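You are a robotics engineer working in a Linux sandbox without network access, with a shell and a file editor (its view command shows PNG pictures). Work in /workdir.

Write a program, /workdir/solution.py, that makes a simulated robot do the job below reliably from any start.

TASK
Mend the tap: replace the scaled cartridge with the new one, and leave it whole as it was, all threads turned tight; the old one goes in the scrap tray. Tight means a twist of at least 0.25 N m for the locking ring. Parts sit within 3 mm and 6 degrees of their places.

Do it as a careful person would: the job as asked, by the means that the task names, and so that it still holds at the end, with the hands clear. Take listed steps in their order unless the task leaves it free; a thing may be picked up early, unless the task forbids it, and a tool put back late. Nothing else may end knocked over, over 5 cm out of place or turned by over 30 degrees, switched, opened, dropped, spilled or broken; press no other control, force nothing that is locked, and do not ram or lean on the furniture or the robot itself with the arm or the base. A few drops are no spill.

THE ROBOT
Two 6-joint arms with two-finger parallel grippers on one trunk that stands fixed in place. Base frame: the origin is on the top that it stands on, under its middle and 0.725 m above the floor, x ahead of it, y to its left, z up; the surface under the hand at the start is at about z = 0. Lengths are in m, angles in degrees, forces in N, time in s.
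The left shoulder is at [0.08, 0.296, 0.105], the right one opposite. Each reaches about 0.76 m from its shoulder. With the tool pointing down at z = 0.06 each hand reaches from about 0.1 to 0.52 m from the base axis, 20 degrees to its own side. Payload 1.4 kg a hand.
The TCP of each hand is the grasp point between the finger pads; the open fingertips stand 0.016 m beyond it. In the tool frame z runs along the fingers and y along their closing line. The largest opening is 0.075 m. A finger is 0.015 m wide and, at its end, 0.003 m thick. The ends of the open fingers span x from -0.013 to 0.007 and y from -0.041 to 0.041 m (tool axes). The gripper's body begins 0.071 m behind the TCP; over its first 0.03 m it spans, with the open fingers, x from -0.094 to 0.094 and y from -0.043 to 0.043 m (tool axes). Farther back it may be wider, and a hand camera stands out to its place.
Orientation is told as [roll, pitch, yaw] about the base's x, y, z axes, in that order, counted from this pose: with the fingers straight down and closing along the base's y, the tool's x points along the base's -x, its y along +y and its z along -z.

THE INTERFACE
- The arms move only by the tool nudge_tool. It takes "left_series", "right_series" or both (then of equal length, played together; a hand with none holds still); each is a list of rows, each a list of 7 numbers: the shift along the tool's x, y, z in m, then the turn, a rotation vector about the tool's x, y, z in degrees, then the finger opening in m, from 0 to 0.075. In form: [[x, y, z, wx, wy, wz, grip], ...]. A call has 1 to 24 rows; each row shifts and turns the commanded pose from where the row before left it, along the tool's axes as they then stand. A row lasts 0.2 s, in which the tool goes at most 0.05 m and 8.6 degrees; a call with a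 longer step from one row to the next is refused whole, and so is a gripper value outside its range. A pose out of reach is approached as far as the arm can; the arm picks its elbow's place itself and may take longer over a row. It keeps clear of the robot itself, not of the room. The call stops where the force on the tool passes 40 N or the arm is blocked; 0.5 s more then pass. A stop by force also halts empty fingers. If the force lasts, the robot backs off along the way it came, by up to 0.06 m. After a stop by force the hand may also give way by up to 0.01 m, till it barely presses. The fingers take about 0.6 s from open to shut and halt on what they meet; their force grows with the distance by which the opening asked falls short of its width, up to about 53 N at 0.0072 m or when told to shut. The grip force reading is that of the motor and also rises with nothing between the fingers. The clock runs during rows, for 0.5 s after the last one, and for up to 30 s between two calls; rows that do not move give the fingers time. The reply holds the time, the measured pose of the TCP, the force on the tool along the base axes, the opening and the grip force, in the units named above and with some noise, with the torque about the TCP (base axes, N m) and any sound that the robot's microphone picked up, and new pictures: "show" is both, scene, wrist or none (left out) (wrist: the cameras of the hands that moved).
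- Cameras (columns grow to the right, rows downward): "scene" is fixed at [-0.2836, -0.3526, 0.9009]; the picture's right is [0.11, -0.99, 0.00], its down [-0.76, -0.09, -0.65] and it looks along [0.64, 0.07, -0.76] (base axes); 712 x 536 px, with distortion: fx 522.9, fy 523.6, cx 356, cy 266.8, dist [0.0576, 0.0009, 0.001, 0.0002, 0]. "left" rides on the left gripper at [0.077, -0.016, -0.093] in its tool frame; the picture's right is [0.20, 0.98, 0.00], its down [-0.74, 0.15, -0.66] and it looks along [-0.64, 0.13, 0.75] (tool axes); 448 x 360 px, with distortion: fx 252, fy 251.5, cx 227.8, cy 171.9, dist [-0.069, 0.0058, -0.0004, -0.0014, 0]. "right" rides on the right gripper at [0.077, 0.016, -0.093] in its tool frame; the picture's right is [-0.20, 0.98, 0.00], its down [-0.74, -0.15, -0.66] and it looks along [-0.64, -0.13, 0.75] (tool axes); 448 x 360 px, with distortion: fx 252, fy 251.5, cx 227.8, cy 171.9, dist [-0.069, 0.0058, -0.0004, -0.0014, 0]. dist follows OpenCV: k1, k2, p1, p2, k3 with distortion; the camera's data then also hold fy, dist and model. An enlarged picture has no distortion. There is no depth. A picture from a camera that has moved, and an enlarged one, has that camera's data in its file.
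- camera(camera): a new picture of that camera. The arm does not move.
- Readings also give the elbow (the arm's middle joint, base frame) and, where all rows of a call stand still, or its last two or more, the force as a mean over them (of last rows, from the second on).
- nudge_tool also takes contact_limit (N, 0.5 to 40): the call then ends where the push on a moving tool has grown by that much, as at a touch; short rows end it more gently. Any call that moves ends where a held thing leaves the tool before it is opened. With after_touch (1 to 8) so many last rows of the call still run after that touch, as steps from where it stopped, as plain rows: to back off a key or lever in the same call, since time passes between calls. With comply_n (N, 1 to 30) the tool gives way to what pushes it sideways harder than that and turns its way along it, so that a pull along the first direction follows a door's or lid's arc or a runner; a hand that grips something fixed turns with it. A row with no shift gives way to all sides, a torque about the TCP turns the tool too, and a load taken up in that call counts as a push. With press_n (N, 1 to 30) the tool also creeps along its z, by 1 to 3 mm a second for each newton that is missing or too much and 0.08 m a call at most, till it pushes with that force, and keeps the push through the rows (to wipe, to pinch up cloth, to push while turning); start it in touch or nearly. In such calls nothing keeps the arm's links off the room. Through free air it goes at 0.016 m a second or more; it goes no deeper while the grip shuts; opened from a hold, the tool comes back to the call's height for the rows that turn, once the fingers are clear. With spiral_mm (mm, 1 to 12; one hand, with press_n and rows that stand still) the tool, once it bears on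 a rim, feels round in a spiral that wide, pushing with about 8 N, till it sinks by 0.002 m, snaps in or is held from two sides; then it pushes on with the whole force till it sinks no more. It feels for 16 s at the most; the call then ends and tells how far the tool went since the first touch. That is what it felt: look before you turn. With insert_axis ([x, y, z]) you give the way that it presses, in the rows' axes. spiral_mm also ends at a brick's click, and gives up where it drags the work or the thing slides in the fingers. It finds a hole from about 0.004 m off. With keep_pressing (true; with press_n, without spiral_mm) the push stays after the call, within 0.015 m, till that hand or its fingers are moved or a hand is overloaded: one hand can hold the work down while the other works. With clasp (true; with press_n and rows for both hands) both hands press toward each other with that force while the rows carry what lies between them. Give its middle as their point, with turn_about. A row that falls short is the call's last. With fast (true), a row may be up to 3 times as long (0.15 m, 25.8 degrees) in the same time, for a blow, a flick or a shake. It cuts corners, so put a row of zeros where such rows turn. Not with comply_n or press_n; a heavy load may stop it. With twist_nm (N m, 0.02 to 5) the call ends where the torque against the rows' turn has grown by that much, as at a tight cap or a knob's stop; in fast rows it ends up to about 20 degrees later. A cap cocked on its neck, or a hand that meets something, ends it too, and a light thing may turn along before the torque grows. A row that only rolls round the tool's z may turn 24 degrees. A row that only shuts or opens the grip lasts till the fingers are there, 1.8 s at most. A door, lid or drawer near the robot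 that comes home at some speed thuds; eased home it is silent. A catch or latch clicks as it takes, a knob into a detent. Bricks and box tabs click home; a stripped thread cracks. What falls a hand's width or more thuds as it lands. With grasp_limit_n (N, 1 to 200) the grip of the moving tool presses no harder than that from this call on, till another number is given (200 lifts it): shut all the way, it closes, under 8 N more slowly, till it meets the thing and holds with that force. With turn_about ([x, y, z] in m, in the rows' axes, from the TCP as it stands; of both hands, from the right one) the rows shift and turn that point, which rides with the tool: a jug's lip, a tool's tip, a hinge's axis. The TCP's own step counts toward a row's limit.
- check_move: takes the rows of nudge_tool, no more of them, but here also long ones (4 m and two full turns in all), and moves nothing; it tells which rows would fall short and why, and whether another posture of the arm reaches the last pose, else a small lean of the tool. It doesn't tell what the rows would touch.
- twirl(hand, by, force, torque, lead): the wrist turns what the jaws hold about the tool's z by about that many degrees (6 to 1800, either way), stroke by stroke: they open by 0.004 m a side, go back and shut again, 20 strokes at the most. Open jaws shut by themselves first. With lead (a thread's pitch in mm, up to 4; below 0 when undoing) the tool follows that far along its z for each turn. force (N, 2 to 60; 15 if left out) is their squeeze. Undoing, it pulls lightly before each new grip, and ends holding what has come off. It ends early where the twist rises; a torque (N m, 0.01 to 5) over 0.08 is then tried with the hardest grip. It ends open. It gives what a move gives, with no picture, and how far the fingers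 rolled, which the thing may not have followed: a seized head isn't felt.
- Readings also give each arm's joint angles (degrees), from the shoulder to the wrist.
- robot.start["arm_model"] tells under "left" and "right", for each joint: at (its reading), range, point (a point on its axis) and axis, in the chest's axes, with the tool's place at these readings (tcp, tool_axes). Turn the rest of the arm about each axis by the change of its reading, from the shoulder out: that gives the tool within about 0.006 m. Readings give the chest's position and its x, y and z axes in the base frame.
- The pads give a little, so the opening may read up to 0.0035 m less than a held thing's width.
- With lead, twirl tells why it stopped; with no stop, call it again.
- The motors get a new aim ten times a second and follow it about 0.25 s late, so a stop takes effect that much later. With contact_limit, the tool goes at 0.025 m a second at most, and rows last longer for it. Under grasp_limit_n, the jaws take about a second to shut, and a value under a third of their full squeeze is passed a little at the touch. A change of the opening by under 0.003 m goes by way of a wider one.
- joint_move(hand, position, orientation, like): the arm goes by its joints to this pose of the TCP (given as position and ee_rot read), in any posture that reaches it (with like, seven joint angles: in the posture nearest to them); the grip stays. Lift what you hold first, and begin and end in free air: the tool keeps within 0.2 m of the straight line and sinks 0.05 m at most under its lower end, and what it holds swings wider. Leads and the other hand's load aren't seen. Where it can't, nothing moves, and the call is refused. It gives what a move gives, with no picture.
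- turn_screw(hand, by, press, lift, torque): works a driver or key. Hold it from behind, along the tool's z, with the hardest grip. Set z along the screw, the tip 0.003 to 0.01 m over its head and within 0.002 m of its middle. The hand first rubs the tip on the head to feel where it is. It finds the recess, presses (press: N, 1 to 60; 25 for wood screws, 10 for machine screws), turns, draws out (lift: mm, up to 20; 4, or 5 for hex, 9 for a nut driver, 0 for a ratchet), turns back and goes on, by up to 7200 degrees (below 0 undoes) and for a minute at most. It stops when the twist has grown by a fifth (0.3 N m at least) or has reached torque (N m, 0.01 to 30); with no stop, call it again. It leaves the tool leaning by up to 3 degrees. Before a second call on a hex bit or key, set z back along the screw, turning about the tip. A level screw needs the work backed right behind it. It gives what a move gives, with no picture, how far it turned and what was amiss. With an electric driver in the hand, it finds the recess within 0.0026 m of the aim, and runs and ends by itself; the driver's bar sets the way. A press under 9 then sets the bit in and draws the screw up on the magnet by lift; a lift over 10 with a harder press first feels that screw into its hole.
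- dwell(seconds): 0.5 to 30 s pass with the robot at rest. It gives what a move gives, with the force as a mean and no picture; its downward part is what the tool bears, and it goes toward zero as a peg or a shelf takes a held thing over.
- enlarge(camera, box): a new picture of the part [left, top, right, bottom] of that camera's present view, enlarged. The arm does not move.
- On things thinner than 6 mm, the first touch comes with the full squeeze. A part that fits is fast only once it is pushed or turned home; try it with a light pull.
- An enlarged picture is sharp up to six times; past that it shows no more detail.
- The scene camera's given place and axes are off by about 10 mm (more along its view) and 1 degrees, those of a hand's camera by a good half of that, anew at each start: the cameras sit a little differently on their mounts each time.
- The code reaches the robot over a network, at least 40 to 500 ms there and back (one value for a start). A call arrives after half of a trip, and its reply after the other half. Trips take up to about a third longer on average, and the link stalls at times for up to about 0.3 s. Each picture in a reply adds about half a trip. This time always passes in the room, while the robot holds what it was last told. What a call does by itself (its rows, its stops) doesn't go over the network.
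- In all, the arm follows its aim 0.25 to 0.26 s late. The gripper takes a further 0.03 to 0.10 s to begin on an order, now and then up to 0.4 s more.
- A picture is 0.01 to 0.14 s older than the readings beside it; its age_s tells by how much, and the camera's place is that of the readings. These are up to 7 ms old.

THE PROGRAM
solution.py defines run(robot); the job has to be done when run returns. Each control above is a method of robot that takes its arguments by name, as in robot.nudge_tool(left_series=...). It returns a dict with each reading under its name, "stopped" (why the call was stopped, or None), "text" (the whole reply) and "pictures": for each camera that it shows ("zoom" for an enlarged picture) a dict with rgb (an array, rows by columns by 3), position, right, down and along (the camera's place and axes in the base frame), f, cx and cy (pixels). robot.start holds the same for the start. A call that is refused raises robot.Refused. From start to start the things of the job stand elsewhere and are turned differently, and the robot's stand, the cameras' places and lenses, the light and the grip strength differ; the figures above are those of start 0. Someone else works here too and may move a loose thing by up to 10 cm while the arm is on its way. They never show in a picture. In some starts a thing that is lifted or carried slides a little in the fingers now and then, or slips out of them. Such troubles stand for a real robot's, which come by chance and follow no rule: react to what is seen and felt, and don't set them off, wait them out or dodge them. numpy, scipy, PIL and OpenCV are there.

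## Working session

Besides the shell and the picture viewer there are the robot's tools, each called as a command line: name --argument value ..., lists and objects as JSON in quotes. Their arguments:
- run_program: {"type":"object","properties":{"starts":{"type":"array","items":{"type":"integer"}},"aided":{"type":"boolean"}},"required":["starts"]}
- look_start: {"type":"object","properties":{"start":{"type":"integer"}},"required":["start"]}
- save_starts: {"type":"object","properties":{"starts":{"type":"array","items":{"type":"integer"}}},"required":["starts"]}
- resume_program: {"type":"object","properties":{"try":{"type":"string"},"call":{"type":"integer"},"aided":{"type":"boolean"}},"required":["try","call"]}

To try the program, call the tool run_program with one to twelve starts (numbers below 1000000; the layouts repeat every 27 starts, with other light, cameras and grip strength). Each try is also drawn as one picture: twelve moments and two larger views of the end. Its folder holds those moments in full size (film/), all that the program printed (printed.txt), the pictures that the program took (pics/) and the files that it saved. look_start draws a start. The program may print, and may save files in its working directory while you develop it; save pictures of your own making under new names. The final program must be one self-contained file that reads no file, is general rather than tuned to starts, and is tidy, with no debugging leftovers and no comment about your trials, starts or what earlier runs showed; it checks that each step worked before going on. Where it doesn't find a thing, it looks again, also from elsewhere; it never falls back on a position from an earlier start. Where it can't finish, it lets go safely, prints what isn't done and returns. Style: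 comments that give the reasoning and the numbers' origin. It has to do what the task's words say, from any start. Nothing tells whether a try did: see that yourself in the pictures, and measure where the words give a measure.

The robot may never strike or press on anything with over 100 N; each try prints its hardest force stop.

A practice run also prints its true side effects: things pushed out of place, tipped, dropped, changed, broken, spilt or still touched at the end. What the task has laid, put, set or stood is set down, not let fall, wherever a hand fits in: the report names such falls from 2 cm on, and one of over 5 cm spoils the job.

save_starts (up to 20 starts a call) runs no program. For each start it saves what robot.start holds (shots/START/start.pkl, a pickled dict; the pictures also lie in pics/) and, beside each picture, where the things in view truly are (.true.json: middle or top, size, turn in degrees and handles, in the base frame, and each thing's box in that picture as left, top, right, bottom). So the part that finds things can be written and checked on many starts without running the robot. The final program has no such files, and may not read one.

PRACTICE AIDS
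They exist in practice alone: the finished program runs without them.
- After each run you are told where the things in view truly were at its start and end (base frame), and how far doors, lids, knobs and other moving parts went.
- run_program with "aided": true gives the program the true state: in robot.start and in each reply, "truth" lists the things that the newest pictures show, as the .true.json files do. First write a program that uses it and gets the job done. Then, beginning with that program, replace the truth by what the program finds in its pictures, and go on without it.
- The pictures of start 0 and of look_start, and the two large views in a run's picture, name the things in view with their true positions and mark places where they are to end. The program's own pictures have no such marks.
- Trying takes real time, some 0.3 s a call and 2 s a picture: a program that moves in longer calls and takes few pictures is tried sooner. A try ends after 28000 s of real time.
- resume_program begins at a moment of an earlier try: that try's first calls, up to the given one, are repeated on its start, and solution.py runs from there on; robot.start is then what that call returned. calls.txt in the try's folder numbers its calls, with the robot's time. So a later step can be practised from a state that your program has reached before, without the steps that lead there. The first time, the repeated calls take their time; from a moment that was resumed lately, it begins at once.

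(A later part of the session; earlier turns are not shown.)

```bash
cd /workdir && sed -n 112,250p dev/s2_fit.py
```

```text
    hole = circle(eye, 13, depth, -1, "any", 32)
    hole.seen &= apart(hole.points + (eye - hole.points) * depth / (depth - eye[2] + 1e-9), (0, 0)) < radius - 1
    return [circle(eye, radius, 0, -1, "any", 40), hole]


def ring_outline(eye):
    return [rim(eye, 25, 26, 1, "any", 64, sharp=True), rim(eye, 25, 0, -1, "any", 64, sharp=True),
            flanks(eye, 25, 2, 23, "any", 6), circle(eye, 13, 26, 1, "any", 40), *bore_outline(eye, 22.65, 23.4)]


def dome_outline(eye):
    return [rim(eye, 28.5, 33.15, 1, "any", 64, 4.15), rim(eye, 28.5, 0, -1, "any", 64, sharp=True),
            flanks(eye, 28.5, 2, 29, "any", 6), circle(eye, 13, 35.4, 1, "any", 40), *bore_outline(eye, 25.9, 32)]


def handle_outline(eye):
    """The hub with its bore, the lever along -y, and the blue and the red dot on it."""
    hub = [rim(eye, 21.35, 24.8, 1, "any", 64, 1.5), rim(eye, 22, 0, -1, "any", 32, sharp=True),
           circle(eye, 6.7, 0, -1, "any", 24)]
    if abs(eye[2] - 13) < 0.4 * length(eye):  # the flanks mirror the table, but from the side little else shows
        hub.append(flanks(eye, 22, 2, 23, "any", 12))
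    edges = behind_box(hub, eye, (-13, -79, 16), (13, -14, 26))
    corners = [(-10.8, -26), (-10.8, -77.85), (10.8, -77.85), (10.8, -26)]
    for start, end, count in zip(corners, corners[1:], (14, 6, 14)):
        edges += behind_post(side(eye, start, end, 17.3, 25.5, 3, "any", count), eye, 22, 0, 25)
    return edges + [circle(eye, 3, 25.9, 1, kind, 16, (x, -62.85)) for x, kind in ((5, "blue"), (-5, "red"))]


def plate_outline(eye):
    """The blue plate, its two lugs along x and their bolts, as far as the tap's body leaves them in view."""
    edges = []
    for sign in (1, -1):
        for start, end, top, count in (((45, -45), (45, -14), 6, 10), ((45, 14), (45, 45), 6, 10),
                                       ((45, 45), (-45, 45), 6, 30), ((49, -12.15), (67.45, -12.15), 3.8, 7),
                                       ((67.45, -12.15), (67.45, 12.15), 3.8, 8), ((67.45, 12.15), (49, 12.15), 3.8, 7)):
            edges += side(eye, sign * np.array(start), sign * np.array(end), 0, top, 1.3, "blue", count)
        edges.append(rim(eye, 4.5, 6.8, 1, "bright", 12, at=(sign * 57.3, 0)))
    behind_box(edges, eye, (-43, -43, 0), (43, 43, 6))
    behind_box(edges, eye, (-19, -103, 18), (19, 0, 54))  # the spout
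    return behind_post(edges, eye, 32, 0, 62)


# One finger, going round from its inner root over the tip to its outer root; y counts from the pad.
FINGER = np.array([[-26.2, 0.4, -10.5], [-5.1, -0.1, 13.4], [5.6, 0.2, 14.2],
                   [6.5, 2.6, 13.9], [6.6, 7.5, -13.5], [6.7, 19.9, -43.6]])


def fingers_outline(eye, opening):
    edges = []
    for sign in (-1, 1):
        corners = (FINGER + [0, opening / MM / 2, 0]) * [1, sign, 1]
        for start, end, count in zip(corners, corners[1:], (14, 5, 2, 10, 10)):
            points, along = np.linspace(start, end, count + 2)[1:-1], unit(end - start)
            edges.append(Edges(points, along, unit(-sign * np.cross(points - eye, along)), "dark"))
    return edges


def finger_points(opening):
    """The corners of the two fingers up to their roots, in the tool's frame."""
    corners = np.vstack([FINGER, [[7, 35, -70], [-40, 0, -45]]]) * MM + [0, opening / 2, 0]
    return corners, corners * [1, -1, 1]


# The gripper's body, as the robot's description gives it, in points too close for the stem to pass between.
BODY = np.array([[x, y, z] for x in np.linspace(-0.094, 0.094, 21) for y in np.linspace(-0.043, 0.043, 10)
                 for z in (-0.071, -0.086, -0.101) if z == -0.071 or abs(x) == 0.094 or abs(y) == 0.043])


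def hand_points(opening):
    """Points on the fingers and on the gripper's body, in the tool's frame."""
    fingers = finger_points(opening)
    midway = [(corners + np.roll(corners, 1, 0))[[1, 4, 5]] / 2 for corners in fingers]
    return np.vstack([*fingers, *midway, BODY])


# ---------------------------------------------------------------------------- fitting

def project(view, outline, pose):
    """For each kind of edge: its points that are in sight, their pixels and their outward normals."""
    edges = outline(apply(inverse(pose), view.eye) / MM)
    for kind in sorted({edge.kind for edge in edges if edge.seen.any()}):
        points, along, outward = (MM * np.concatenate([getattr(edge, name)[edge.seen] for edge in edges
                                                       if edge.kind == kind])
                                  for name in ("points", "along", "outward"))
        pixels, ahead, outside = (view.pixels(apply(pose, points + 0.1 * step)) for step in (0, along, outward))
        normals = unit(ahead - pixels + 1e-9)[:, ::-1] * [1, -1]
        yield kind, points, pixels, normals * np.sign((normals * (outside - pixels)).sum(1))[:, None]


def nearest_rise(image, pixels, normals, reach):
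    """How far along each normal the image rises most, near ones preferred, and how steeply."""
    steps = np.arange(-np.ceil(reach) - 4, np.ceil(reach) + 5)
    lines = pixels[:, None] + steps[None, :, None] * normals[:, None]
    across = (normals[:, ::-1] * [1, -1])[:, None]
    profile = sum(sample(image, lines + k * across) for k in (-1.5, 0, 1.5)) / 3
    slope = ndimage.gaussian_filter1d(profile, 1.0, axis=1, order=1)
    if slope.ndim == 3:
        slope = length(slope)
    worth = slope * np.exp(-0.5 * (steps / (1.2 * reach)) ** 2) * (np.abs(steps) <= reach)
    worth *= slope >= ndimage.maximum_filter1d(slope, 3, axis=1)
    line, best = np.arange(len(pixels)), np.clip(np.argmax(worth, 1), 1, len(steps) - 2)
    before, peak, after = (slope[line, best + k] for k in (-1, 0, 1))
    between = np.clip(0.5 * (before - after) / np.minimum(before - 2 * peak + after, -1e-6), -1, 1)
    return steps[best] + between, worth[line, best]


def slide(view, outline, pose, offsets, cell):
    """How well an outline matches the picture at each of these offsets."""
    blur = max(1, round(0.6 * cell * view.scale(place(pose))))
    score, count = np.zeros(len(offsets)), 0
    for kind, points, pixels, normals in project(view, outline, pose):
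        if kind == "any":
            x, y = normals.T
            normals = np.stack([x * x - y * y, 2 * x * y], 1)
        field = sample(view.edge_field(kind, blur), view.pixels(apply(pose, points) + offsets[:, None]))
        score += np.minimum((field * normals).sum(2), 1).sum(1)
        count += len(points)
    return score / np.sqrt(count + 1)


def fit(view, outline, guess, play, reach=0.005, pivot=None):
    """Move an outline onto the edges in a picture.

    play is how far the guess may be off along and about the axes of the pivot (its own, if
    none is given). Returns the pose, and which share and number of the points in sight lie
    on an edge of the picture.
    """
    pivot = guess if pivot is None else pivot
    play, change = np.array(play, float), np.zeros(6)
    scale = view.scale(place(guess))

    def posed(change):
        step = change * play
        return pivot @ shift(*step[:3]) @ turn(*step[3:]) @ inverse(pivot) @ guess

    def misses(change):
        return ((view.pixels(apply(posed(change), points)) - targets) * normals).sum(1)

    for search in np.clip(np.geomspace(reach, 0.0007, 6) * scale, 1.5, 60):
```

```bash
cd /workdir && cat dev/s3_arm.py
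```

```text
# ---------------------------------------------------------------------------- the robot

WIDE_OPEN = 0.075
HIGH = 0.165  # the TCP's height on the way: a held part passes 25 mm over whatever stands on the table


class Camera:
    """One of the robot's cameras."""

    def __init__(self, robot, name):
        self.robot, self.name = robot, name
        self.wide = View(robot.start["pictures"][name])

    def shoot(self, box=None):
        """A new picture; with a box, an enlarged one of that part of the view."""
        if box is None:
            return View(self.robot.camera(camera=self.name)["pictures"][self.name])
        reply = self.robot.enlarge(camera=self.name, box=[int(round(edge)) for edge in box])
        return View(reply["pictures"]["zoom"], self.wide.wood)

    def look(self):
        self.wide = self.shoot()
        return self.wide

    def level(self, point):
        """How a thing that stands upright at a point is turned, by this camera's readings."""
        return np.eye(4)

    def levelled(self):
        """The last wide picture, with the camera's pose righted as far as its error is known."""
        return self.wide

    def zoom(self, points):
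        """An enlarged picture that holds these points, as far as the camera sees them."""
        size = self.wide.size
        pixels = np.clip(self.wide.pixels(points), 0, size)
        low, high = pixels.min(0), pixels.max(0)
        half = size / 2 * np.clip(((high - low) / size).max(), 1 / 6, 1)  # sharp up to six times
        middle = np.clip((low + high) / 2, half, size - half)
        return self.shoot([*(middle - half), *(middle + half)])


class Arm(Camera):
    """An arm with its hand and the camera on it."""

    def __init__(self, robot, name):
        super().__init__(robot, name)
        self.reply = robot.start
        self.opening = WIDE_OPEN  # as ordered
        self.held = None          # the part between the fingers,
        self.hold = None          # its pose in the tool's frame,
        self.grasped = None       # and the opening at which they met it
        self.snapped = False      # whether a snap fit was heard to take, and not to pop off again
        self.inward = 1 if name == "right" else -1  # the sense of a swing toward the other arm
        self.read_pose()
        self.sag = np.zeros(3)    # the tilt of what is upright, by the readings at a bearing of 0
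        self.mount = self.given_mount = inverse(self.pose) @ self.wide.pose  # the camera's pose on the tool
        self.calibrated = False
        model, joints = robot.start["arm_model"][name], [0, 1, 3, 4, 5, 6]  # the third one is a dummy
        chest = np.array(robot.start["chest position"])
        self.rest, self.limits = np.array(model["at"])[joints], np.array(model["range"])[joints]
        self.pivots, self.axes = np.array(model["point"])[joints] + chest, unit(np.array(model["axis"])[joints])
        self.rest_pose = frame(Rotation.from_matrix(np.array(model["tool_axes"]).T).as_matrix(), model["tcp"] + chest)
        self.base = self.pivots[0] * [1, 1, 0]

    # ---- seeing

    def read_pose(self):
        axes = Rotation.from_euler("xyz", self.reply[self.name + "_ee_rot"], degrees=True).as_matrix()
        self.pose = frame(axes @ HANGING, self.reply[self.name + "_position"])

    @property
    def width(self):
        return self.reply[self.name + "_opening"]

    @property
    def idle(self):
        """Whether the arm has not moved yet."""
        return self.reply is self.robot.start

    def shoot(self, box=None):
        for _ in range(3):
            view = super().shoot(box)
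            if length(angles(inverse(view.pose) @ self.pose @ self.given_mount)) < 0.7:
                break
            self.play([self.row()] * 3)  # it has moved since the last reading: a stretched arm sways for a while
        view.pose = self.pose @ self.mount
        if self.calibrated:
            for finger in finger_points(self.width):
                view.hide(apply(self.pose, finger))
        return view

    def zoom(self, points):
        self.wide.pose = self.pose @ self.mount
        return super().zoom(points)

    def note_level(self, upright):
        """Learn the arm's sag from the measured pose of an upright thing. It swings round with the arm."""
        self.sag = apply(turn(z=-heading(place(upright) - self.base)), np.degrees(np.cross(UP, upright[:3, 2])))

    def level(self, point):
        return turn(*apply(turn(z=heading(point - self.base)), self.sag))

    def levelled(self):
        view = copy(self.wide)
        view.pose = about(place(self.pose), inverse(self.level(place(self.pose)))) @ view.pose
        return view

    def mask_held(self, view):
        if self.held:
            for block in self.held.blocks:
                view.hide(apply(self.pose @ self.hold, block))
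        return view

    def calibrate(self):
        """Find where the camera truly sits, some 6 mm off its given place, from the open fingers."""
        if self.calibrated:
            return
        view = self.shoot([100, 90, 348, 290])  # where the fingers show
        view.pose = self.given_mount

        def outline(eye):
            return fingers_outline(eye, self.width)

        guesses = [shift(*view.pose[:3, 2] * depth) for depth in np.arange(-4, 5) * 0.007]
        tool, share, _ = seek(view, outline, guesses, (0.016, 0.016, 0), [0.004, 0.004, 0.006, 0.6, 0.6, 0.6], view.pose)
        if share > 0.75:
            self.mount, self.calibrated = inverse(tool) @ self.given_mount, True

    # ---- reach

    def reaches(self, pose):
        """Whether the joints can take this pose with 2 degrees to spare, by damped Newton steps."""
        joints = self.rest.astype(float)
        joints[[0, 5]] = self.polar(pose)[[0, 5]] * [self.inward, -self.inward]  # the arms are mirror images
        for _ in range(30):
            chain, pivots, axes = np.eye(4), [], []
            for pivot, axis, angle in zip(self.pivots, self.axes, joints - self.rest):
                pivots.append(apply(chain, pivot))
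                axes.append(chain[:3, :3] @ axis)
                chain = chain @ about(pivot, turn(*axis * angle))
            tool = chain @ self.rest_pose
            error = np.r_[place(pose) - place(tool), 0.2 * np.radians(angles(pose @ inverse(tool)))]
            if length(error) < 1e-4:
                return bool(np.all((joints > self.limits[:, 0] + 2) & (joints < self.limits[:, 1] - 2)))
            slopes = np.hstack([np.cross(axes, place(tool) - pivots), 0.2 * np.array(axes)])
            step = np.degrees(np.linalg.solve(slopes @ slopes.T + 1e-5 * np.eye(6), slopes @ error))
            joints += step * min(1, 20 / np.abs(step).max())
        return False

    def polar(self, pose):
        """Bearing, radius and height from the arm's base; then outward lean, side lean and roll."""
        offset = place(pose) - self.base
        bearing = heading(offset)
        axes = (turn(z=-bearing) @ pose)[:3, :3] @ HANGING
        pitch, lean, roll = Rotation.from_matrix(axes).as_euler("YXZ", degrees=True)
        return np.array([bearing, length(offset[:2]), offset[2], -pitch, lean, roll])

    def from_polar(self, bearing, radius, z, outward, lean=0.0, roll=0.0):
        return (shift(*self.base) @ turn(z=bearing) @ shift(radius, 0, z)
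                @ turn(y=-outward) @ turn(x=lean) @ turn(z=roll) @ frame(HANGING))

    def leaned(self, pose, point=None):
        """The pose, leaned outward about a point as little as brings it in reach: pointing
        straight down, the hand gets no higher than 0.16 and no farther than 0.45."""
        point = place(pose) if point is None else point
        axis = np.cross(unit((place(pose) - self.base) * [1, 1, 0]), UP)
        for angle in [0, 1, 2, 3, *range(5, 60, 3)]:
            tried = about(point, turn(*axis * angle)) @ pose
            if self.reaches(tried):
                return tried
        return pose

    def above(self, pose):
        """The pose at the height of travel over another; that high, the hand keeps 0.125 from the arm's base."""
        bearing, radius, z, outward, _, roll = self.polar(pose)
        return self.leaned(self.from_polar(bearing, max(radius, 0.125), max(z, HIGH), max(outward, 10), 0, roll))

    def route(self, start, goal):
        """Poses that lead up, in, round, out and down."""
        first, last = self.polar(self.above(start)), self.polar(self.above(goal))
        inner = min(first, last, key=lambda end: end[1])[1:5]
        if abs(last[0] - first[0]) > 15 or abs(last[5] - first[5]) > 40:
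            inner = [np.clip(inner[0], 0.18, 0.25), HIGH, 12, 0]  # farther out, a swing could brush the leaflet
        stations = [self.polar(start), first, *(np.r_[end[0], inner, end[5]] for end in (first, last)),
                    last, self.polar(goal)]
        poses = []
        for a, b in zip(stations, stations[1:]):
            pace = (np.abs(b - a) / [8, 0.04, 0.04, 8, 8, 8]).max()
            pace = max(pace, abs(b[0] + b[5] - a[0] - a[5]) / 8)
            poses += [self.from_polar(*step) for step in np.linspace(a, b, int(pace + 0.9) + 1)[1:]]
        return poses

    def free(self, poses):
        """Whether the robot would let the hand follow these poses without meeting its own body."""
        kept = [pose for k, pose in enumerate(poses) if k % 3 == 0 or k >= len(poses) - 10][-24:]
        try:
            return "short" not in self.robot.check_move(**{self.name + "_series": self.rows(kept, 9, 999)})["text"]
        except self.robot.Refused:
            return False

    # ---- moving

    def rows(self, poses, step, spin):
        """Rows that lead from the present pose through these, in steps of at most this size."""
        rows, now = [], self.pose
        for pose in poses:
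            origin, change = now, inverse(now) @ pose
            count = max(1, int(np.ceil(max(length(place(change)) / step, length(angles(change)) / spin))))
            for share in np.arange(1, count + 1) / count:
                then = origin @ shift(*place(change) * share) @ turn(*angles(change) * share)
                rows.append(self.row(*place(inverse(now) @ then), *angles(inverse(now) @ then)))
                now = then
        return rows

    def row(self, x=0, y=0, z=0, wx=0, wy=0, wz=0):
        return [float(value) for value in (x, y, z, wx, wy, wz, self.opening)]

    def play(self, rows, **options):
        """Run rows. Returns whether a limit given among the options stopped them."""
        for first in range(0, len(rows), 24):
            self.reply = self.robot.nudge_tool(**{self.name + "_series": rows[first:first + 24]}, **options)
            self.read_pose()
            self.snapped = (self.snapped or "snap" in self.reply["text"]) and "pop" not in self.reply["text"]
            # The pads give 3.5 mm at most.
            if self.held and (abs(self.width - self.grasped) > 0.004 or "left the tool" in self.reply["text"]):
                raise Trouble(f"the {self.held.name} slipped")
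            if self.reply["stopped"]:
                if "contact_limit" in options or "twist_nm" in options:
                    return True
                raise Trouble(f"the {self.name} hand was stopped: {self.reply['stopped']}")
        return False

    def move(self, poses, step=0.045, **options):
        return self.play(self.rows(poses, step, 8.5), **options)

    def settle(self, goal, tolerance=0.001, tries=3, step=0.02):
        """Go to a pose; whether that took a move. Friction leaves the hand short, so order the rest anew."""
        for done in range(tries):
            miss = inverse(self.pose) @ goal
            if length(place(miss)) < tolerance and length(angles(miss)) < 800 * tolerance:
                return done > 0
            self.move([goal], step)
        return True

    def rise(self, step, point, pace=0.008):
        """Go up by a step: straight at first, then leaning about a point as far as the reach requires."""
        goal = self.leaned(shift(*step) @ self.pose, point + step)
        self.move([shift(*step * 0.6) @ self.pose, goal], pace)
        self.settle(goal, 0.005, 1)

    def travel(self, goal):
        self.move(self.route(self.pose, goal) or [goal])
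        if length(place(self.pose) - place(goal)) > 0.025:
            self.move([goal])
        if length(place(self.pose) - place(goal)) > 0.025:
            raise Trouble(f"the {self.name} hand cannot get to where it is needed")

    def press(self, direction, depth, force):
        """Go along a direction until the hand stalls against something; whether it did."""
        line, stalled = self.pose, False
        while not stalled and (place(self.pose) - place(line)) @ direction < depth:
            before = place(self.pose) @ direction
            ahead = before - place(line) @ direction + (force + 10) * MM  # the arm gives about 1 mm a newton
            self.move([shift(*direction * ahead) @ line], 0.004, contact_limit=force)
            # A stop alone proves nothing, for the joints' friction shows in the force too.
            stalled = place(self.pose) @ direction - before < 0.0012
        return stalled

    def open(self, opening):
        self.held, self.opening = None, min(opening, WIDE_OPEN)
        self.play([self.row()])

    def close(self, part, pose, force=30):
        """Shut the fingers on a part that stands at this pose."""
        hold = inverse(self.pose) @ pose
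        self.opening = 0.0
        self.play([self.row()], grasp_limit_n=force)
        if abs(self.width - part.width(hold) + 0.001) > 0.004:
            self.open(part.width(hold) + 0.016)
            raise Trouble(f"the fingers did not close on the {part.name}")
        # The pads centre the part between them and turn it square to them.
        axis = hold[:3, 2]
        hold = turn(*np.degrees(np.cross(axis, unit(axis * ([0, 1, 0] if endwise(hold) else [1, 0, 1]))))) @ hold
        self.held, self.hold, self.grasped = part, shift(y=-apply(hold, part.middle)[1]) @ hold, self.width

    def still_holds(self, least):
        """After a slip, let the fingers close on what is left; whether that is at least this wide."""
        part, self.held = self.held, None
        for _ in range(2):
            with suppress(Trouble):  # the robot stops the call if the part leaves the fingers only now
                self.play([self.row()] * 3)
        if self.width > least:
            self.held, self.grasped = part, self.width
        return self.held is not None
```

```bash
cd /workdir && sed -n 1,370p dev/s4_job.py
```

```text
# ---------------------------------------------------------------------------- the job

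MOST_LEAN = 40  # leaning farther, the gripper's body would come within 10 mm of the table


def clearance(points, things):
    """How far points keep from upright cylinders (x, y, radius, top), beside or over them."""
    points = points[..., None, :]
    return np.maximum(apart(points, things) - things[:, 2], points[..., 2] - things[:, 3]).min(-1)


class Job:
    def __init__(self, robot):
        self.mishaps = (Trouble, robot.Refused)
        self.scene = Camera(robot, "scene")
        self.arms = [Arm(robot, "right"), Arm(robot, "left")]  # the working arm comes first
        self.tap = None  # the tap's pose, as the working arm last saw it
        self.stack = {part: shift(z=part.seat) for part in (OLD, RING, DOME, HANDLE)}  # poses on the tap, from below
        self.loose = {}  # the poses of the parts on the table
        self.failed = []  # the tool's poses in which a part could not be taken or put on
        self.doubted = {part: [] for part in (OLD, NEW, RING, DOME, HANDLE)}  # where a close look was in vain
        self.tray = None
        self.bare = np.zeros(TABLE.shape[:2], bool)  # where the table has been seen to be bare
        self.undone = [(self.strip, part) for part in (HANDLE, DOME, RING)] + [(self.scrap, OLD)]
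        self.undone += [(self.refit, part) for part in (NEW, RING, DOME, HANDLE)]

    @property
    def arm(self):
        return self.arms[0]

    def pose_of(self, part):
        return self.tap @ self.stack[part] if part in self.stack else self.loose[part]

    def place_of(self, part):
        """The point of the table under a part's middle."""
        return apply(self.pose_of(part), part.middle) * [1, 1, 0]

    def at_tap(self, pose):
        return apart(place(pose), place(self.tap)) < 0.035

    def nearest_arm(self, point):
        return min(self.arms, key=lambda arm: apart(arm.base, point))

    # ---- finding things

    def look(self, camera):
        """A wide picture, which also adds to the map of the bare table."""
        view = camera.look()
        if camera is not self.scene:
            camera.mask_held(view)
        self.bare |= camera.levelled().from_above(view.colour("wood"), TABLE) > 0.5
        return view

    def look_round(self, arms):
        """Yields cameras with new pictures: the fixed one, then each hand's from several bearings.

        At last the hand is rolled, for its camera to see back between the arm's base and the mast.
        """
        self.look(self.scene)
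        yield self.scene
        for arm in arms:
            self.make_way(arm, arm.base)
            bearings = (0, 35, -40, 70) if arm is self.arm else (0, -40, 35)
            for bearing, roll in [*product(bearings, [0]), (25, 100), (-25, -100)]:
                self.lookout(arm, bearing * arm.inward, roll * arm.inward)
                for camera in (arm, self.scene):  # the arm that moved may have been in the scene camera's way
                    self.look(camera)
                    yield camera

    def lookout(self, arm, bearing, roll=0):
        """Draw the hand in; from there its camera sees far across the table."""
        pose = arm.from_polar(bearing, 0.18, HIGH, 14, 0, roll)
        if length(place(pose) - place(arm.pose)) > 0.025 or length(angles(inverse(pose) @ arm.pose)) > 30:
            arm.travel(pose)
        if not arm.held:
            arm.calibrate()

    def make_way(self, arm, point):
        """Draw the other hand in if it is near this point or swung across; else it is safest where it is."""
        other = self.arms[arm is self.arm]
        if apart(place(other.pose), point) < 0.25 or other.polar(other.pose)[0] * other.inward > 20:
            self.lookout(other, 0)

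    def hover(self, arm, point, roll=0):
        """Look at a place from the height of travel; 6 cm short of it, it shows ahead of the fingertips."""
        self.make_way(arm, point)
        bearing, radius = arm.polar(shift(*point))[:2]
        for roll in (roll, -60 * arm.inward, 60 * arm.inward):
            pose = arm.above(arm.from_polar(bearing, np.clip(radius - 0.06, 0.12, 0.5), HIGH, 10, 0, roll))
            if arm.free(arm.route(arm.pose, pose)):
                arm.travel(pose)
                break
        else:
            self.lookout(arm, np.clip(bearing, -75, 75))
        if not arm.held:
            arm.calibrate()
        self.look(arm)

    def see_tap(self, camera):
        for spot in blue_spots(camera.wide)[:3]:
            guess = guess_tap(camera.wide, spot)
            view = camera.zoom(np.vstack([around(guess, 0.085, 0), around(guess, 0.06, 0.115)]))
            pose = measure_tap(view, guess, self.stack)
            if pose is not None:
                return pose
        return None

    def find_tap(self):
        """Find the tap, and measure it from close by until two looks agree on which way it faces."""
        for camera in self.look_round(list(self.arms)):
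            seen = [self.see_tap(camera)]
            if seen[0] is None:
                continue
            self.arms.sort(key=lambda arm: apart(arm.base, place(seen[0])))
            for roll in (0, 50, -50):
                self.hover(self.arm, place(seen[0]), roll)
                self.tap = self.see_tap(self.arm)
                if self.tap is not None and self.arm.calibrated:
                    if any(length(angles(inverse(pose) @ self.tap)) < 30 for pose in seen):
                        return self.arm.note_level(self.tap)
                    seen.append(self.tap)
        raise Trouble("the tap was not found")

    def see_tray(self, camera):
        """Note the tray's place if most of it shows, and return whether it does. A corner gets a closer look."""
        middle, share = measure_tray(camera.levelled())
        for _ in range(2):
            if 0.1 < share < 0.7:
                arm = self.nearest_arm(middle)
                self.hover(arm, middle)
                middle, share = measure_tray(arm.levelled())
        if share > 0.6:
            self.tray = middle
        return share > 0.6

    def find_tray(self):
        if not any(self.see_tray(camera) for camera in self.look_round(self.arms)):
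            raise Trouble("the scrap tray was not found")

    def mistaken(self, view, part, pose, share):
        """Whether a middling fit lies on the tap or on another part, or a poor one where two close looks failed."""
        pixel = view.pixels(apply(pose, part.points.mean(0))).tolist()
        hulls = [view.hull(around(shift(x, y), radius, top)) for x, y, radius, top in self.obstacles(part)[1:]]
        return (apart(place(pose), place(self.tap)) < 0.04
                or share < 0.6 and any(cv2.pointPolygonTest(hull, pixel, False) > 0 for hull in hulls)
                or share < SURE and sum(apart(spot, place(pose)) < 0.05 for spot in self.doubted[part]) > 1)

    def see_loose(self, camera, part, least=SURE):
        """Look for a part in a camera's last wide picture, first where it was last. Returns its fit's share, or 0."""
        spots, best = blue_spots(camera.wide) if part is NEW else odd_spots(camera.wide), 0.0
        if part in self.loose:
            last = self.place_of(part)
            spots = sorted(spots + [last], key=lambda spot: min(apart(spot, last), 0.1))  # then the most striking
        spots = [spot for spot in spots
                 if apart(spot, place(self.tap)) > 0.045 and camera.wide.shows(camera.wide.pixels(spot + UP * 0.02))]
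        for spot in spots[:9]:
            view = camera.zoom(around(shift(*spot), 0.1 if part is HANDLE else 0.07, 0.04))
            pose, share = measure_loose(view, part, spot, camera.level(spot))
            if share > max(best, least) and not self.mistaken(view, part, pose, share):
                self.loose[part], best = pose, share
            if best > SURE:
                break
        return best

    def search(self, part, least=SURE):
        """Search the whole table for a part."""
        if not any(self.see_loose(camera, part, least) for camera in self.look_round(self.arms)):
            raise Trouble(f"the {part.name} was not found")

    def locate(self, arm, part):
        """Find a loose part and its neighbours from close by. It may have been moved, or have rolled away."""
        searched = False
        # Chrome shows better from one side than from another, and only a rolled hand sees close to the arm's base.
        for roll in (0, *(0, 70, -70) * 3):
            aim = self.place_of(part)
            self.hover(arm, aim, roll)
            share = self.see_loose(arm, part, LIKELY)
            if share > SURE and apart(aim, self.place_of(part)) < 0.06:
                break
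            self.doubted[part].append(aim)
            searched = searched and roll >= 0
            if not share and not searched:
                self.search(part, LIKELY)
                searched = True
        else:
            raise Trouble(f"the {arm.name} hand cannot see the {part.name}")
        for other in self.loose:
            if other is not part and apart(self.place_of(other), aim) < 0.1:
                self.see_loose(arm, other)
        if part in (RING, DOME) and edge_on(arm.wide, self.loose[part]):  # which end is open shows only from aside
            asides = aim + np.outer([0.13, -0.13], self.loose[part][:3, 2] * [1, 1, 0])
            self.hover(arm, min(asides, key=lambda aside: apart(aside, arm.base + [0.25, 0, 0])))
            self.see_loose(arm, part)

    def track_tap(self, doubtful=None):
        """Measure the tap anew, since the readings' error changes with the arm's posture."""
        arm = self.arm
        stack = self.stack if doubtful is None else {**self.stack, doubtful: shift(z=doubtful.seat)}
        blocks = [around(self.tap, 0.08, 0), around(self.tap, 0.035, 0.12)]
        if HANDLE in stack:
            blocks.append(apply(self.tap @ stack[HANDLE], HANDLE.points))
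        view = arm.mask_held(arm.zoom(np.vstack(blocks)))
        pose, share, count = seek(view, tap_outline(stack, doubtful), [self.tap], (0.014, 0.014, 0.01),
                                  [0.004] * 3 + [1] * 3, self.tap)
        if share < 0.45 or count < 25:
            raise Trouble("the tap is not to be seen where it was")
        self.tap = pose
        arm.note_level(pose)
        return view

    def track_loose(self, arm, part, span):
        """Measure a part on the table anew, within this distance of where it was."""
        pose = self.loose[part]
        view = arm.zoom(np.vstack([apply(pose, part.points) + step * span for step in compass(4)]))
        guesses = [about(place(pose), turn(z=yaw)) @ pose for yaw in ((0, -5, 5) if part is HANDLE else (0,))]
        pose, share, _ = seek(view, part.outline, guesses, (span, span, span / 1.3), [0.003] * 3 + [1.2, 1.2, 3],
                              cell=span / 8)
        if share < 0.4:
            raise Trouble(f"the {part.name} is not where it was")
        self.loose[part] = pose
        if arm is not self.arm and tilt(pose) < 15:  # the working arm has the tap as a better gauge
            arm.note_level(pose)

    def track_held(self, arm):
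        """Measure how the part sits in the fingers; whether it shows. It may have slid or swung about the pads."""
        part, play = arm.held, [0.002, 0.0005, 0.002, 0.7, 3, 3]
        view = arm.zoom(apply(arm.pose @ arm.hold, part.middle + (part.points - part.middle) * 1.6))
        found = fit(view, part.outline, arm.pose @ arm.hold, play, 0.002, arm.pose)
        step, yaws = (4, range(-6, 7, 3)) if part is HANDLE else (10, [0])  # a degree moves the lever's end 1.4 mm
        guesses = [arm.pose @ turn(y=angle) @ arm.hold @ turn(z=yaw) for angle in range(-20, 21, step) for yaw in yaws]
        moved = seek(view, part.outline, guesses, (0.008, 0, 0.026), play, arm.pose)
        # Held endwise, the handle shows edge on, and a swing of its lever cannot be told.
        pose, share, _ = moved if merit(moved) > 1.15 * merit(found) and not endwise(arm.hold) else found
        if share > 0.4:
            arm.hold = inverse(arm.pose) @ pose
        return share > 0.4

    def see_on_tap(self, part):
        """The pose on the tap of its top part, or None if it is not there."""
        view = self.track_tap(doubtful=part)
        yaws = range(-12, 13, 4) if part is HANDLE else (0,)
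        guesses = [self.tap @ shift(z=part.seat + 0.012) @ turn(z=yaw) for yaw in yaws]
        pose, share, count = seek(view, part.seated_outline, guesses, (0, 0, 0.016),
                                  [0.0006, 0.0006, 0.003, 0.7, 0.7, 4], self.tap)
        seen = share > 0.45 and has_colour(view, part, pose)  # without it, the tap's edges match a third of its outline
        if not seen:  # after a fall it may hang askew; the bare thread then passes for half a ring
            guesses = [self.tap @ shift(z=part.entry) @ turn(*axis * angle) @ turned for axis in compass(12)
                       for angle in (10, 26, 42) for turned in part.turns([0])[::2]]
            pose, share, count = seek(view, part.seated_outline, guesses, (0.012, 0.012, 0.018),
                                      [0.003] * 3 + [6] * 3, self.tap, 0.003)
            seen = share > 0.5 and has_colour(view, part, pose, 0.65)
        return inverse(self.tap) @ pose if seen and count > 20 else None

    # ---- planning

    def obstacles(self, but):
        """Upright cylinders (x, y, radius, top) round the tap and all parts but one."""
        # The plate with its lugs, the body, the thread and the spout.
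        posts = [(0, 68, 7), (0, 29, 52), (0, 22, 60)] + [(y, 17, 55) for y in (-40, -55, -70, -85)]
        blocks = [around(upright(self.tap) @ shift(y=y), radius, top) for y, radius, top in np.array(posts) * MM]
        for part in {*self.stack, *self.loose} - {but}:
            pose = self.righted(self.arm, part, self.pose_of(part))
            blocks += [apply(pose, block) for block in part.blocks]
        return np.array([[*block.mean(0)[:2], apart(block, block.mean(0)).max(), block[:, 2].max()] for block in blocks])

    def righted(self, arm, part, pose):
        """A part's pose against the true table: the arm's readings lean everything by up to 6 degrees."""
        if self.at_tap(pose):
            return upright(self.tap) @ inverse(self.tap) @ pose
        spot = apply(pose, part.middle) * [1, 1, 0]
        return part.resting(inverse(arm.level(spot)) @ frame(pose[:3, :3]), spot)

    def open_hand(self, arm, part, pose, hold):
        """Points on the open hand when it is round a part at this pose, against the true table."""
        return apply(self.righted(arm, part, pose) @ inverse(hold), hand_points(part.width(hold) + 0.014))

    def choose(self, arm, part, pose, holds, suits=lambda hold: True):
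        """Of these holds, the best that suits and with which the arm can come down on a part at this pose."""
        things, true, ranked = self.obstacles(part), self.righted(arm, part, pose), []
        view = arm.levelled()
        cluttered = 1 - view.colour("wood")
        for hold in holds:
            tool, hand = true @ inverse(hold), self.open_hand(arm, part, pose, hold)
            gap, roll = clearance(hand, things).min(), abs(arm.polar(tool)[5])
            if roll < 112 and gap > 0.002 and hand[:, 2].min() > 0.003:
                cost = abs(swing(hold)) / 8 + (180 - tilt(tool)) / 40 + roll / 100 - min(gap, 0.012) / 0.008
                if self.at_tap(pose):  # the plate is the landmark, and the spout hides some of its 168 points
                    eye = apply(inverse(upright(self.tap)) @ tool, place(arm.mount)) / MM
                    cost -= sum(edge.seen.sum() for edge in plate_outline(eye)) / 168
                else:  # what is not bare table may be tall, as the leaflet is
                    cost += 6 * view.from_above(cluttered, apply(tool, BODY)[None] * [1, 1, 0]).mean()
                changes = [inverse(failed) @ tool for failed in self.failed]
                cost += 2 * sum(length(place(change)) < 0.03 and length(angles(change)) < 25 for change in changes)
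                ranked.append((cost, hold))
        ranked.sort(key=lambda entry: entry[0])
        for margin in (0.007, 0.002):  # what the closer look may still change
            usable = (hold for _, hold in ranked if arm.reaches(pose @ inverse(hold)) and suits(hold))
            for hold in islice(usable, 20):
                tool = pose @ inverse(hold)
                if arm.free(arm.route(arm.pose, tool) + [shift(*step * margin) @ tool for step in compass(4) - UP / 2]):
                    return hold
        return None

    def holds(self, arm, part):
        """Ways to hold a part as it stands or lies, with the fingers closing level."""
        pose = self.righted(arm, part, self.pose_of(part))
        along = part.grip if tilt(pose) < 45 else min(part.grip, 0.024) if tilt(pose) < 135 else part.height - 0.021
        lowest = 0.021  # of the TCP, for the fingertips to clear the table at any lean
        yaws, leans = range(0, 360, 15), [turn(y=lean) for lean in range(-180, 180, 10)]
        if part is HANDLE and tilt(pose) < 45:  # beside the lever
            yaws = (60, 75, 90, 105, 120, 255, 270, 285)
        elif part is HANDLE and tilt(pose) > 135:  # along the lever and over it, to tip the handle about it
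            yaws, lowest = (0, 180), 0.027
        elif part is HANDLE:  # by the hub's foot and top
            along, lowest, leans = part.height / 2, 0.03, [turn(x=90), turn(x=-90)]
        askew = abs(np.sin(np.radians(2 * tilt(pose)))) / 2  # a part that leans may need the fingers to lean too
        point = apply(pose, UP * along)
        point[2] = max(point[2], lowest)
        for yaw, lean in product(yaws, leans):
            axes = (pose @ turn(z=yaw) @ lean)[:3, :3] @ HANGING
            if axes[2, 2] < -np.cos(np.radians(MOST_LEAN + 5)) and abs(axes[2, 1]) < max(0.2, askew):
                yield inverse(frame(axes, point)) @ pose

    def stances(self, arm, part, hold, spot, slack):
        """Poses of the tool in which a part, held so, rests at a spot within slack degrees.

        It stands upright if the hand can lean far enough. Else it is turned a quarter of the
        way there, and laid across the arm's line, so that the next grip can lean either way.
        """
        rest = next(rest for rest in (0, 90, -90, 180, -180) if abs(rest - swing(hold)) < MOST_LEAN + 15)
        least = np.clip(rest - swing(hold), -MOST_LEAN, MOST_LEAN)
        leans = [turn(y=-lean) for lean in np.arange(least, min(least + slack, MOST_LEAN + 4) + 0.1, 4)]
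        rolls = (90, -90, 0) if rest else (0, -45, 45, -90, 90)
        if endwise(hold):  # the hub is left 35 degrees short of upright; it settles onto its foot from up to 54
            leans, rolls = [turn(x=np.copysign(55, hold[1, 2]))], (90, -90, 45, -45, 0)
        things, grips = self.obstacles(part), [hold]
        if rest and part in (NEW, RING, DOME):  # the grip that will turn it further needs room too
            grips.append(turn(y=swing(hold) - rest + np.copysign(MOST_LEAN, rest)) @ hold)
        for lean, roll in product(leans, rolls):
            tool = arm.level(spot) @ turn(z=heading(spot - arm.base) + roll) @ lean @ frame(HANGING)
            pose = part.resting(frame((tool @ hold)[:3, :3]), spot)
            tool = pose @ inverse(hold)
            roomy = all(clearance(self.open_hand(arm, part, pose, grip), things).min() > 0.002 for grip in grips)
            if roomy and arm.reaches(tool) and arm.reaches(shift(z=0.012) @ tool):
                yield tool

    def free_spot(self, arms, part, spoilt):
        """The best bare place within easy reach of these arms: roomy, far from the table's edge, near the tap."""
        room = ndimage.distance_transform_edt(self.bare) * TABLE_CELL
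        gap = clearance(TABLE, self.obstacles(part))
        gap = np.minimum(gap, apart(TABLE, (0, 0)) - 0.09)  # the mast, and the hand's own breadth
        gap = np.minimum(gap, apart(TABLE, self.tray) - 0.085)
        worth = np.minimum(gap, 0.1) + 0.7 * np.minimum(room, 0.09) - 0.15 * apart(TABLE, place(self.tap))
        worth -= 0.4 * np.maximum(0.3 - apart(TABLE, (0, 0)), 0)  # nearer to the mast, the hand cannot lean freely
        for arm in arms:
            radius = apart(TABLE, arm.base)
            worth -= 0.4 * np.abs(radius - 0.27) + (radius > 0.41) + (TABLE[..., 0] < arm.base[0] + 0.07)
        for spot in spoilt:
            worth -= apart(TABLE, spot) < 0.04
        for cell in peaks(np.where((gap > 0.055) & (room > 0.01), worth, -1), 5, -0.5, 1):
            return TABLE[cell]
        raise Trouble(f"found no room for the {part.name}")

    # ---- handling

    def upward(self, part):
        """The way along which a part is reached for and lifted."""
        return self.tap[:3, 2] if part in self.stack else UP
```

```bash
cd /workdir && sed -n 370,730p dev/s4_job.py
```

```text
        return self.tap[:3, 2] if part in self.stack else UP

    def pick_up(self, arm, part, hold):
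        """Come down round a part, measuring it anew on the way, grip it and lift it clear."""
        def measure(span=0.016):
            return self.track_tap() if part in self.stack else self.track_loose(arm, part, span)

        def over(height):
            pose = shift(*self.upward(part) * height) @ self.pose_of(part)
            return arm.leaned(pose @ inverse(hold), apply(pose, part.middle))

        arm.open(part.width(hold) + 0.015)
        # First the fingertips, 16 mm beyond the TCP, stop 8 mm over the part.
        clear = apply(self.pose_of(part), part.points)[:, 2].max() - over(0)[2, 3] + 0.024
        arm.travel(over(clear))
        measure(0.032)  # from one posture to another, the readings' error changes by up to 30 mm
        self.failed.append(over(0))
        for height, tolerance in ((clear, 0.005), (0.014, 0.003), (0, 0.001), (0, 0.001)):
            goal = over(height)
            if arm.settle(goal, tolerance, 2):
                if arm.pose[2, 3] - goal[2, 3] > tolerance + 0.003:  # friction holds it up by less
                    raise Trouble(f"something keeps the hand from the {part.name}")
                measure()
        arm.close(part, self.pose_of(part), 50 if part is RING else 30)
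        self.failed.pop()
        if part in self.stack:
            if part is RING and self.stack[RING][2, 3] < RING.seat + 0.008:
                self.unscrew()
            del self.stack[part]
            self.lift_off(self.clear_height())
        else:
            del self.loose[part]
            arm.rise(UP * 0.025, place(arm.pose))
        self.track_held(arm)

    def foot_height(self):
        """The height on the tap of the foot of the part in the working hand."""
        return (inverse(self.tap) @ self.arm.pose @ self.arm.hold)[2, 3]

    def clear_height(self):
        """The height from which a part's foot can move off the tap sideways."""
        return (NEW.seat + NEW.height if self.stack else NEW.entry) + 0.008

    def lift_off(self, height):
        self.arm.rise(self.tap[:3, 2] * max(height - self.foot_height(), 0), place(self.arm.pose @ self.arm.hold))

    def let_go(self, arm):
        """Open the fingers and draw them away until their tips, 16 mm beyond the TCP, are 10 mm clear of the part."""
        part, hold = arm.held, arm.hold
        away = -arm.pose[:3, 2] if endwise(hold) else self.upward(part)  # endwise, one finger is under the part
        distance = ((apply(arm.pose @ hold, part.points) - place(arm.pose)) @ away).max() + 0.026
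        arm.open(part.width(hold) + 0.014)
        arm.rise(away * distance, place(arm.pose @ hold), 0.015)

    def set_down(self, arm, spot, ground):
        """Set the held part down at a spot, if the arm gets there and the ground there has this colour."""
        def over(height):
            self.track_held(arm)
            pose = part.resting(frame((tool @ arm.hold)[:3, :3]), spot + UP * height)
            return arm.leaned(pose @ inverse(arm.hold), place(pose))

        part = arm.held
        self.make_way(arm, spot)
        tool = next((tool for tool in islice(self.stances(arm, part, arm.hold, spot, 12), 6)
                     if arm.free(arm.route(arm.pose, tool))), None)
        if tool is None:
            return False
        arm.travel(arm.above(tool))
        self.look(arm)
        if not arm.levelled().ground_is(ground, spot, 0.045 if ground == "wood" else 0.025):
            return False
        arm.travel(over(0.03))
        arm.settle(over(0.012), 0.002, 2)  # the table's height, by the arm's readings, is uncertain by 10 mm
        if not arm.press(-UP, arm.pose[2, 3], 5):
            raise Trouble(f"found nothing to set the {part.name} on")
        self.loose[part] = arm.pose @ arm.hold
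        self.let_go(arm)
        return True

    def park(self, arm, users, spoilt=()):
        """Set the held part down on a free spot where these arms can take it."""
        spots = [*spoilt, self.free_spot(users, arm.held, spoilt)]
        while not self.set_down(arm, spots[-1], "wood"):
            spots.append(self.free_spot(users, arm.held, spots))

    def fetch(self, arm, part, suits=lambda hold: True):
        """Get a part into this hand in a hold that suits. If it lies badly for that, first put it better."""
        left = []  # the places from which it was moved
        for _ in range(7):
            if part in self.stack:
                movers = [self.arm]
            else:  # beyond 0.5 a hand must lean so far that it has to take the part twice anyway
                movers = sorted(self.arms, key=lambda one: max(apart(one.base, self.place_of(part)), 0.5) + (one is not arm) * MM)
            for mover in movers:
                if part in self.stack:
                    self.make_way(mover, place(self.tap))
                else:
                    self.locate(mover, part)
                pose, holds = self.pose_of(part), list(self.holds(mover, part))
                hold = self.choose(arm, part, pose, holds, suits) if mover is arm else None
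                if hold is not None:
                    return self.pick_up(arm, part, hold)
                hold = self.choose(mover, part, pose, holds)
                if hold is not None:
                    left.append(self.place_of(part))
                    self.pick_up(mover, part, hold)
                    # Two moves right any part; if it takes more, the places are to blame.
                    self.park(mover, {mover, arm}, left if len(left) > 2 else ())
                    break
            else:
                break
        raise Trouble(f"the hands cannot get at the {part.name}")

    def snap_home(self, part):
        """Push the held part down in steps until it snaps or sticks; whether it snapped. A light push stays on it.

        A snap fit holds only 4 N, and a stop by force can leave the arm pulling that hard. So the push
        is judged by how far the order leads the hand: 0.8 N a millimetre, after 3 mm for friction.
        """
        arm, down, step, lead = self.arm, -self.tap[:3, 2], 0.006, 0.0
        arm.snapped = False
        while not arm.snapped:
            rise, before = self.foot_height() - part.seat, place(arm.pose)
            if lead > (0.011 if rise > 0.007 else 0.024) or rise < -0.006:  # below the seat, the fingers slide on it
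                break
            arm.move([shift(*down * step) @ arm.pose], step / 2)
            lead += step - (place(arm.pose) - before) @ down
        arm.move([shift(*down * (0.005 - lead)) @ arm.pose])
        return arm.snapped

    def put_on(self, part):
        """Bring the held part over its seat by sight, push it home and let go."""
        arm = self.arm
        self.make_way(arm, place(self.tap))
        yaws = [0] if part is HANDLE else range(0, 360, 15)
        hold = self.choose(arm, part, self.tap @ shift(z=part.seat), [arm.hold @ turn(z=-yaw) for yaw in yaws])
        if hold is None:
            raise Trouble(f"the hand cannot bring the {part.name} to its seat")
        facing = turn(z=angles(inverse(hold) @ arm.hold)[2])

        def over(height):
            foot = self.tap @ shift(z=height) @ facing
            return arm.leaned(foot @ inverse(arm.hold), place(foot))

        def align(height, tolerance, aside=0.0):
            if not self.track_held(arm):
                raise Trouble(f"the {part.name} is not to be seen in the fingers")
            self.track_tap()
            arm.settle(over(height) @ shift(x=aside), tolerance, 4, 0.01)

        self.failed.append(over(part.seat))
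        arm.travel(over(self.clear_height() + 0.012))
        align(self.clear_height(), 0.0015)
        if part.entry + 0.015 < self.clear_height():
            arm.settle(over(part.entry + 0.008), 0.001, 2, 0.01)
        # A part that has swung about the pads is misjudged by up to 4 mm along the tool's x, so feel for the seat there.
        for aside in (0, 0, 0.002, -0.002, 0.004, -0.004):
            align(part.entry + 0.003, 0.0005, aside)
            if part in (DOME, HANDLE):
                seated = self.snap_home(part)
            else:
                arm.press(-self.tap[:3, 2], part.entry - part.seat + 0.015, 5)
                seated = self.foot_height() < part.seat + (0.0095 if part is RING else 0.003)  # the thread is 6 mm long
            if seated:
                break
            self.lift_off(part.entry + 0.006)
        else:
            raise Trouble(f"the {part.name} does not go onto its seat")
        self.failed.pop()
        self.stack[part] = shift(z=self.foot_height() if part is RING else part.seat)
        if part is RING:
            self.screw_down()
        self.let_go(arm)

    # ---- the locking ring

    def roll(self, angle, pace, **options):
        """Turn the tool about its own axis, anticlockwise as seen from above."""
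        count = max(1, int(np.ceil(abs(angle) / pace)))
        return self.arm.play([self.arm.row(wz=-angle / count)] * count, **options)

    def stroke_ends(self):
        """The rolls between which the hand can turn: the wrist allows 100 degrees either way, the mast maybe less."""
        def roomy(roll):
            poses = [arm.pose @ turn(z=now - step) for step in np.linspace(now, roll, 6)]
            return arm.free(poses + [shift(*step * 0.005) @ poses[-1] for step in compass(4)])

        arm = self.arm
        now = arm.polar(arm.pose)[5]
        return [next(filter(roomy, np.linspace(end, now, 12)), now) for end in (-100, 100)]

    def regrip_ring(self, roll):
        """Let go of the ring, turn the hand to this roll and grip it again. Returns the ring's rise over its seat."""
        arm = self.arm
        arm.open(0.068)
        self.roll(roll - arm.polar(arm.pose)[5], 23)
        seen = self.see_on_tap(RING)
        if seen is None:
            raise Trouble("the locking ring is not to be seen on the tap")
        self.stack[RING] = shift(z=seen[2, 3])
        pose = self.pose_of(RING)
        facing = heading(-(inverse(pose) @ arm.pose)[:3, 0])
        arm.settle(pose @ shift(z=RING.grip) @ turn(z=facing) @ frame(HANGING), 0.0015, 2)
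        arm.close(RING, pose, 50)
        return seen[2, 3] - RING.seat

    def unscrew(self):
        """Turn the ring in strokes until it follows a light pull. A turn lifts it 1.5 mm, and it is free at 6."""
        first, last = self.stroke_ends()
        for stroke in range(30):
            rise = self.regrip_ring(first)
            self.roll(last - first, 12)
            if (rise > 0.005 or stroke * (last - first) > 1300) and not self.arm.press(self.tap[:3, 2], 0.01, 7):
                return
        raise Trouble("the locking ring does not come off")

    def screw_down(self):
        """Turn the ring in strokes until the twist rises, and does so again at once with a fresh grip.

        Friction in the wrist shows as up to 0.15 N m, so a rise of 0.45 leaves over 0.25 on the ring.
        """
        arm, stopped = self.arm, False
        last, first = self.stroke_ends()
        for _ in range(30):
            rise, proof = self.regrip_ring(first), stopped
            arm.play([arm.row(z=0.003)])  # a light push, for the thread to catch
            angle = 30 if proof else 200 if rise > 0.0015 else 120  # slower near the end: a stop takes 0.25 s
            stopped = self.roll(-min(angle, first - last), angle / 23.9, twist_nm=0.45)
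            if stopped and proof:
                return
        raise Trouble("the locking ring does not get tight")

    # ---- the steps

    def strip(self, part):
        """Take a part off and stand it on the table; if it has fallen over, it is righted, or it would roll."""
        self.fetch(self.arm, part, lambda hold: abs(swing(hold)) < MOST_LEAN + 15)
        self.park(self.arm, [self.arm])

    def in_tray(self, part):
        """Whether a loose part shows with the tray's red all round it."""
        arm = self.nearest_arm(self.place_of(part))
        self.locate(arm, part)
        points = apply(self.loose[part], part.points)
        arm.wide.hide(points)
        return arm.wide.ground_is("red", self.place_of(part) + UP * points[:, 2].min(), 0.03)

    def scrap(self, part):
        """Set the scaled cartridge down in the tray, and see that it is there."""
        def aim():  # the tray's floor leaves over 30 mm of play; at the edge of the reach use a third of it
            inward = arm.base - self.tray
            return self.tray + unit(inward) * np.clip(length(inward) - 0.5, 0, 0.01) + UP * 0.004

        if part in self.loose and apart(self.place_of(part), self.tray) < 0.1 and self.in_tray(part):
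            return
        arm = self.nearest_arm(self.tray)
        self.fetch(arm, part, lambda hold: any(True for _ in self.stances(arm, part, hold, aim(), 4)))
        self.hover(arm, self.tray)
        if not self.see_tray(arm):
            self.find_tray()
        if not self.set_down(arm, aim(), "red") or not self.in_tray(part):
            raise Trouble(f"the {part.name} is not in the tray")

    def refit(self, part):
        """Put a part on the tap, and see that it sits well within the 3 mm and 6 degrees allowed."""
        def suits(hold):
            if abs(swing(hold)) > 12 or part is not HANDLE:
                return abs(swing(hold)) <= 12
            # The handle goes on one way round only, and gripping may turn it by 3 degrees.
            seat = self.tap @ shift(z=part.seat)
            return (self.arm.reaches(shift(z=0.02) @ seat @ inverse(hold))
                    and all(self.choose(self.arm, part, seat @ turn(z=yaw), [hold]) is not None for yaw in (-3, 3)))

        self.fetch(self.arm, part, suits)
        self.put_on(part)
        seen = self.see_on_tap(part)
        if part in (DOME, HANDLE):  # the snap tells more than a picture of chrome does, but for the lever's bearing
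            seated = self.arm.snapped and (seen is None or abs(angles(seen)[2]) < 4)
        else:
            seated = seen is not None and seen[2, 3] - part.seat < 0.0025 and tilt(seen) < 4
        if not seated:
            raise Trouble(f"the {part.name} does not sit in its place")
        self.stack[part] = shift(z=part.seat)

    def recover(self, part):
        """Free the hands after a trouble, and find out whether the part is on the tap."""
        fallen = False
        for arm in self.arms:
            near_tap = arm is self.arm and apart(place(arm.pose), place(self.tap)) < 0.05
            if arm.held and part not in self.stack:
                self.loose[part], fallen = shift(*place(arm.pose)[:2]), True
                # A cartridge that slides is caught by its neck or stem; other parts have no thinner place.
                if arm.still_holds(0.006 if part in (OLD, NEW) else arm.grasped - 0.008):
                    self.track_held(arm)
                    if near_tap:
                        self.lift_off(self.clear_height() + 0.01)
                    return self.park(arm, [arm])
            if not arm.idle and (arm.opening == 0 or arm.pose[2, 3] < HIGH - 0.025):
                arm.open(max(arm.opening, 2 * part.radius + 0.014))
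                arm.rise(UP * np.clip(0.14 - arm.pose[2, 3], 0, 0.06), place(arm.pose), 0.015)
        if fallen or apart(self.place_of(part), place(self.tap)) < 0.1:
            self.hover(self.arm, place(self.tap))
            self.loose[part] = self.pose_of(part)
            self.stack.pop(part, None)
            seen = self.see_on_tap(part)
            if seen is not None:
                self.stack[part] = seen
                del self.loose[part]

    def insist(self, step, part):
        """Do a step; after a trouble, take stock and do it again. Returns whether it is done."""
        troubles = Counter()
        while sum(troubles.values()) < 12 and max(troubles.values(), default=0) < 5:
            try:
                if troubles:
                    self.recover(part)
                step(part)
                return True
            except self.mishaps as trouble:
                print(f"Trouble: {trouble}.")
                troubles[str(trouble)] += 1
        self.recover(part)
        return False

    def work(self):
        self.find_tap()
        self.search(NEW)
        self.find_tray()
        for step, part in list(self.undone):
            if self.insist(step, part):
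                self.undone.remove((step, part))
            elif part is not OLD or OLD in self.stack:  # a stray old cartridge need not leave the tap in pieces
                return

    def withdraw(self):
        """Lower whatever is still held onto what lies below it, and take the hands out of the way."""
        for arm in self.arms:
            with suppress(*self.mishaps):
                if arm.held:
                    arm.press(-UP, 0.2, 5)
                    self.let_go(arm)
            with suppress(*self.mishaps):
                if not arm.idle:
                    self.lookout(arm, 0)


def run(robot):
    job = Job(robot)
    try:
        job.work()
    except job.mishaps as trouble:
        print(f"Trouble: {trouble}.")
    job.withdraw()
    for step, part in job.undone:
        print(f"Not done: {step.__name__} the {part.name}.")
    if not job.undone:
        print("The tap is mended.")
```

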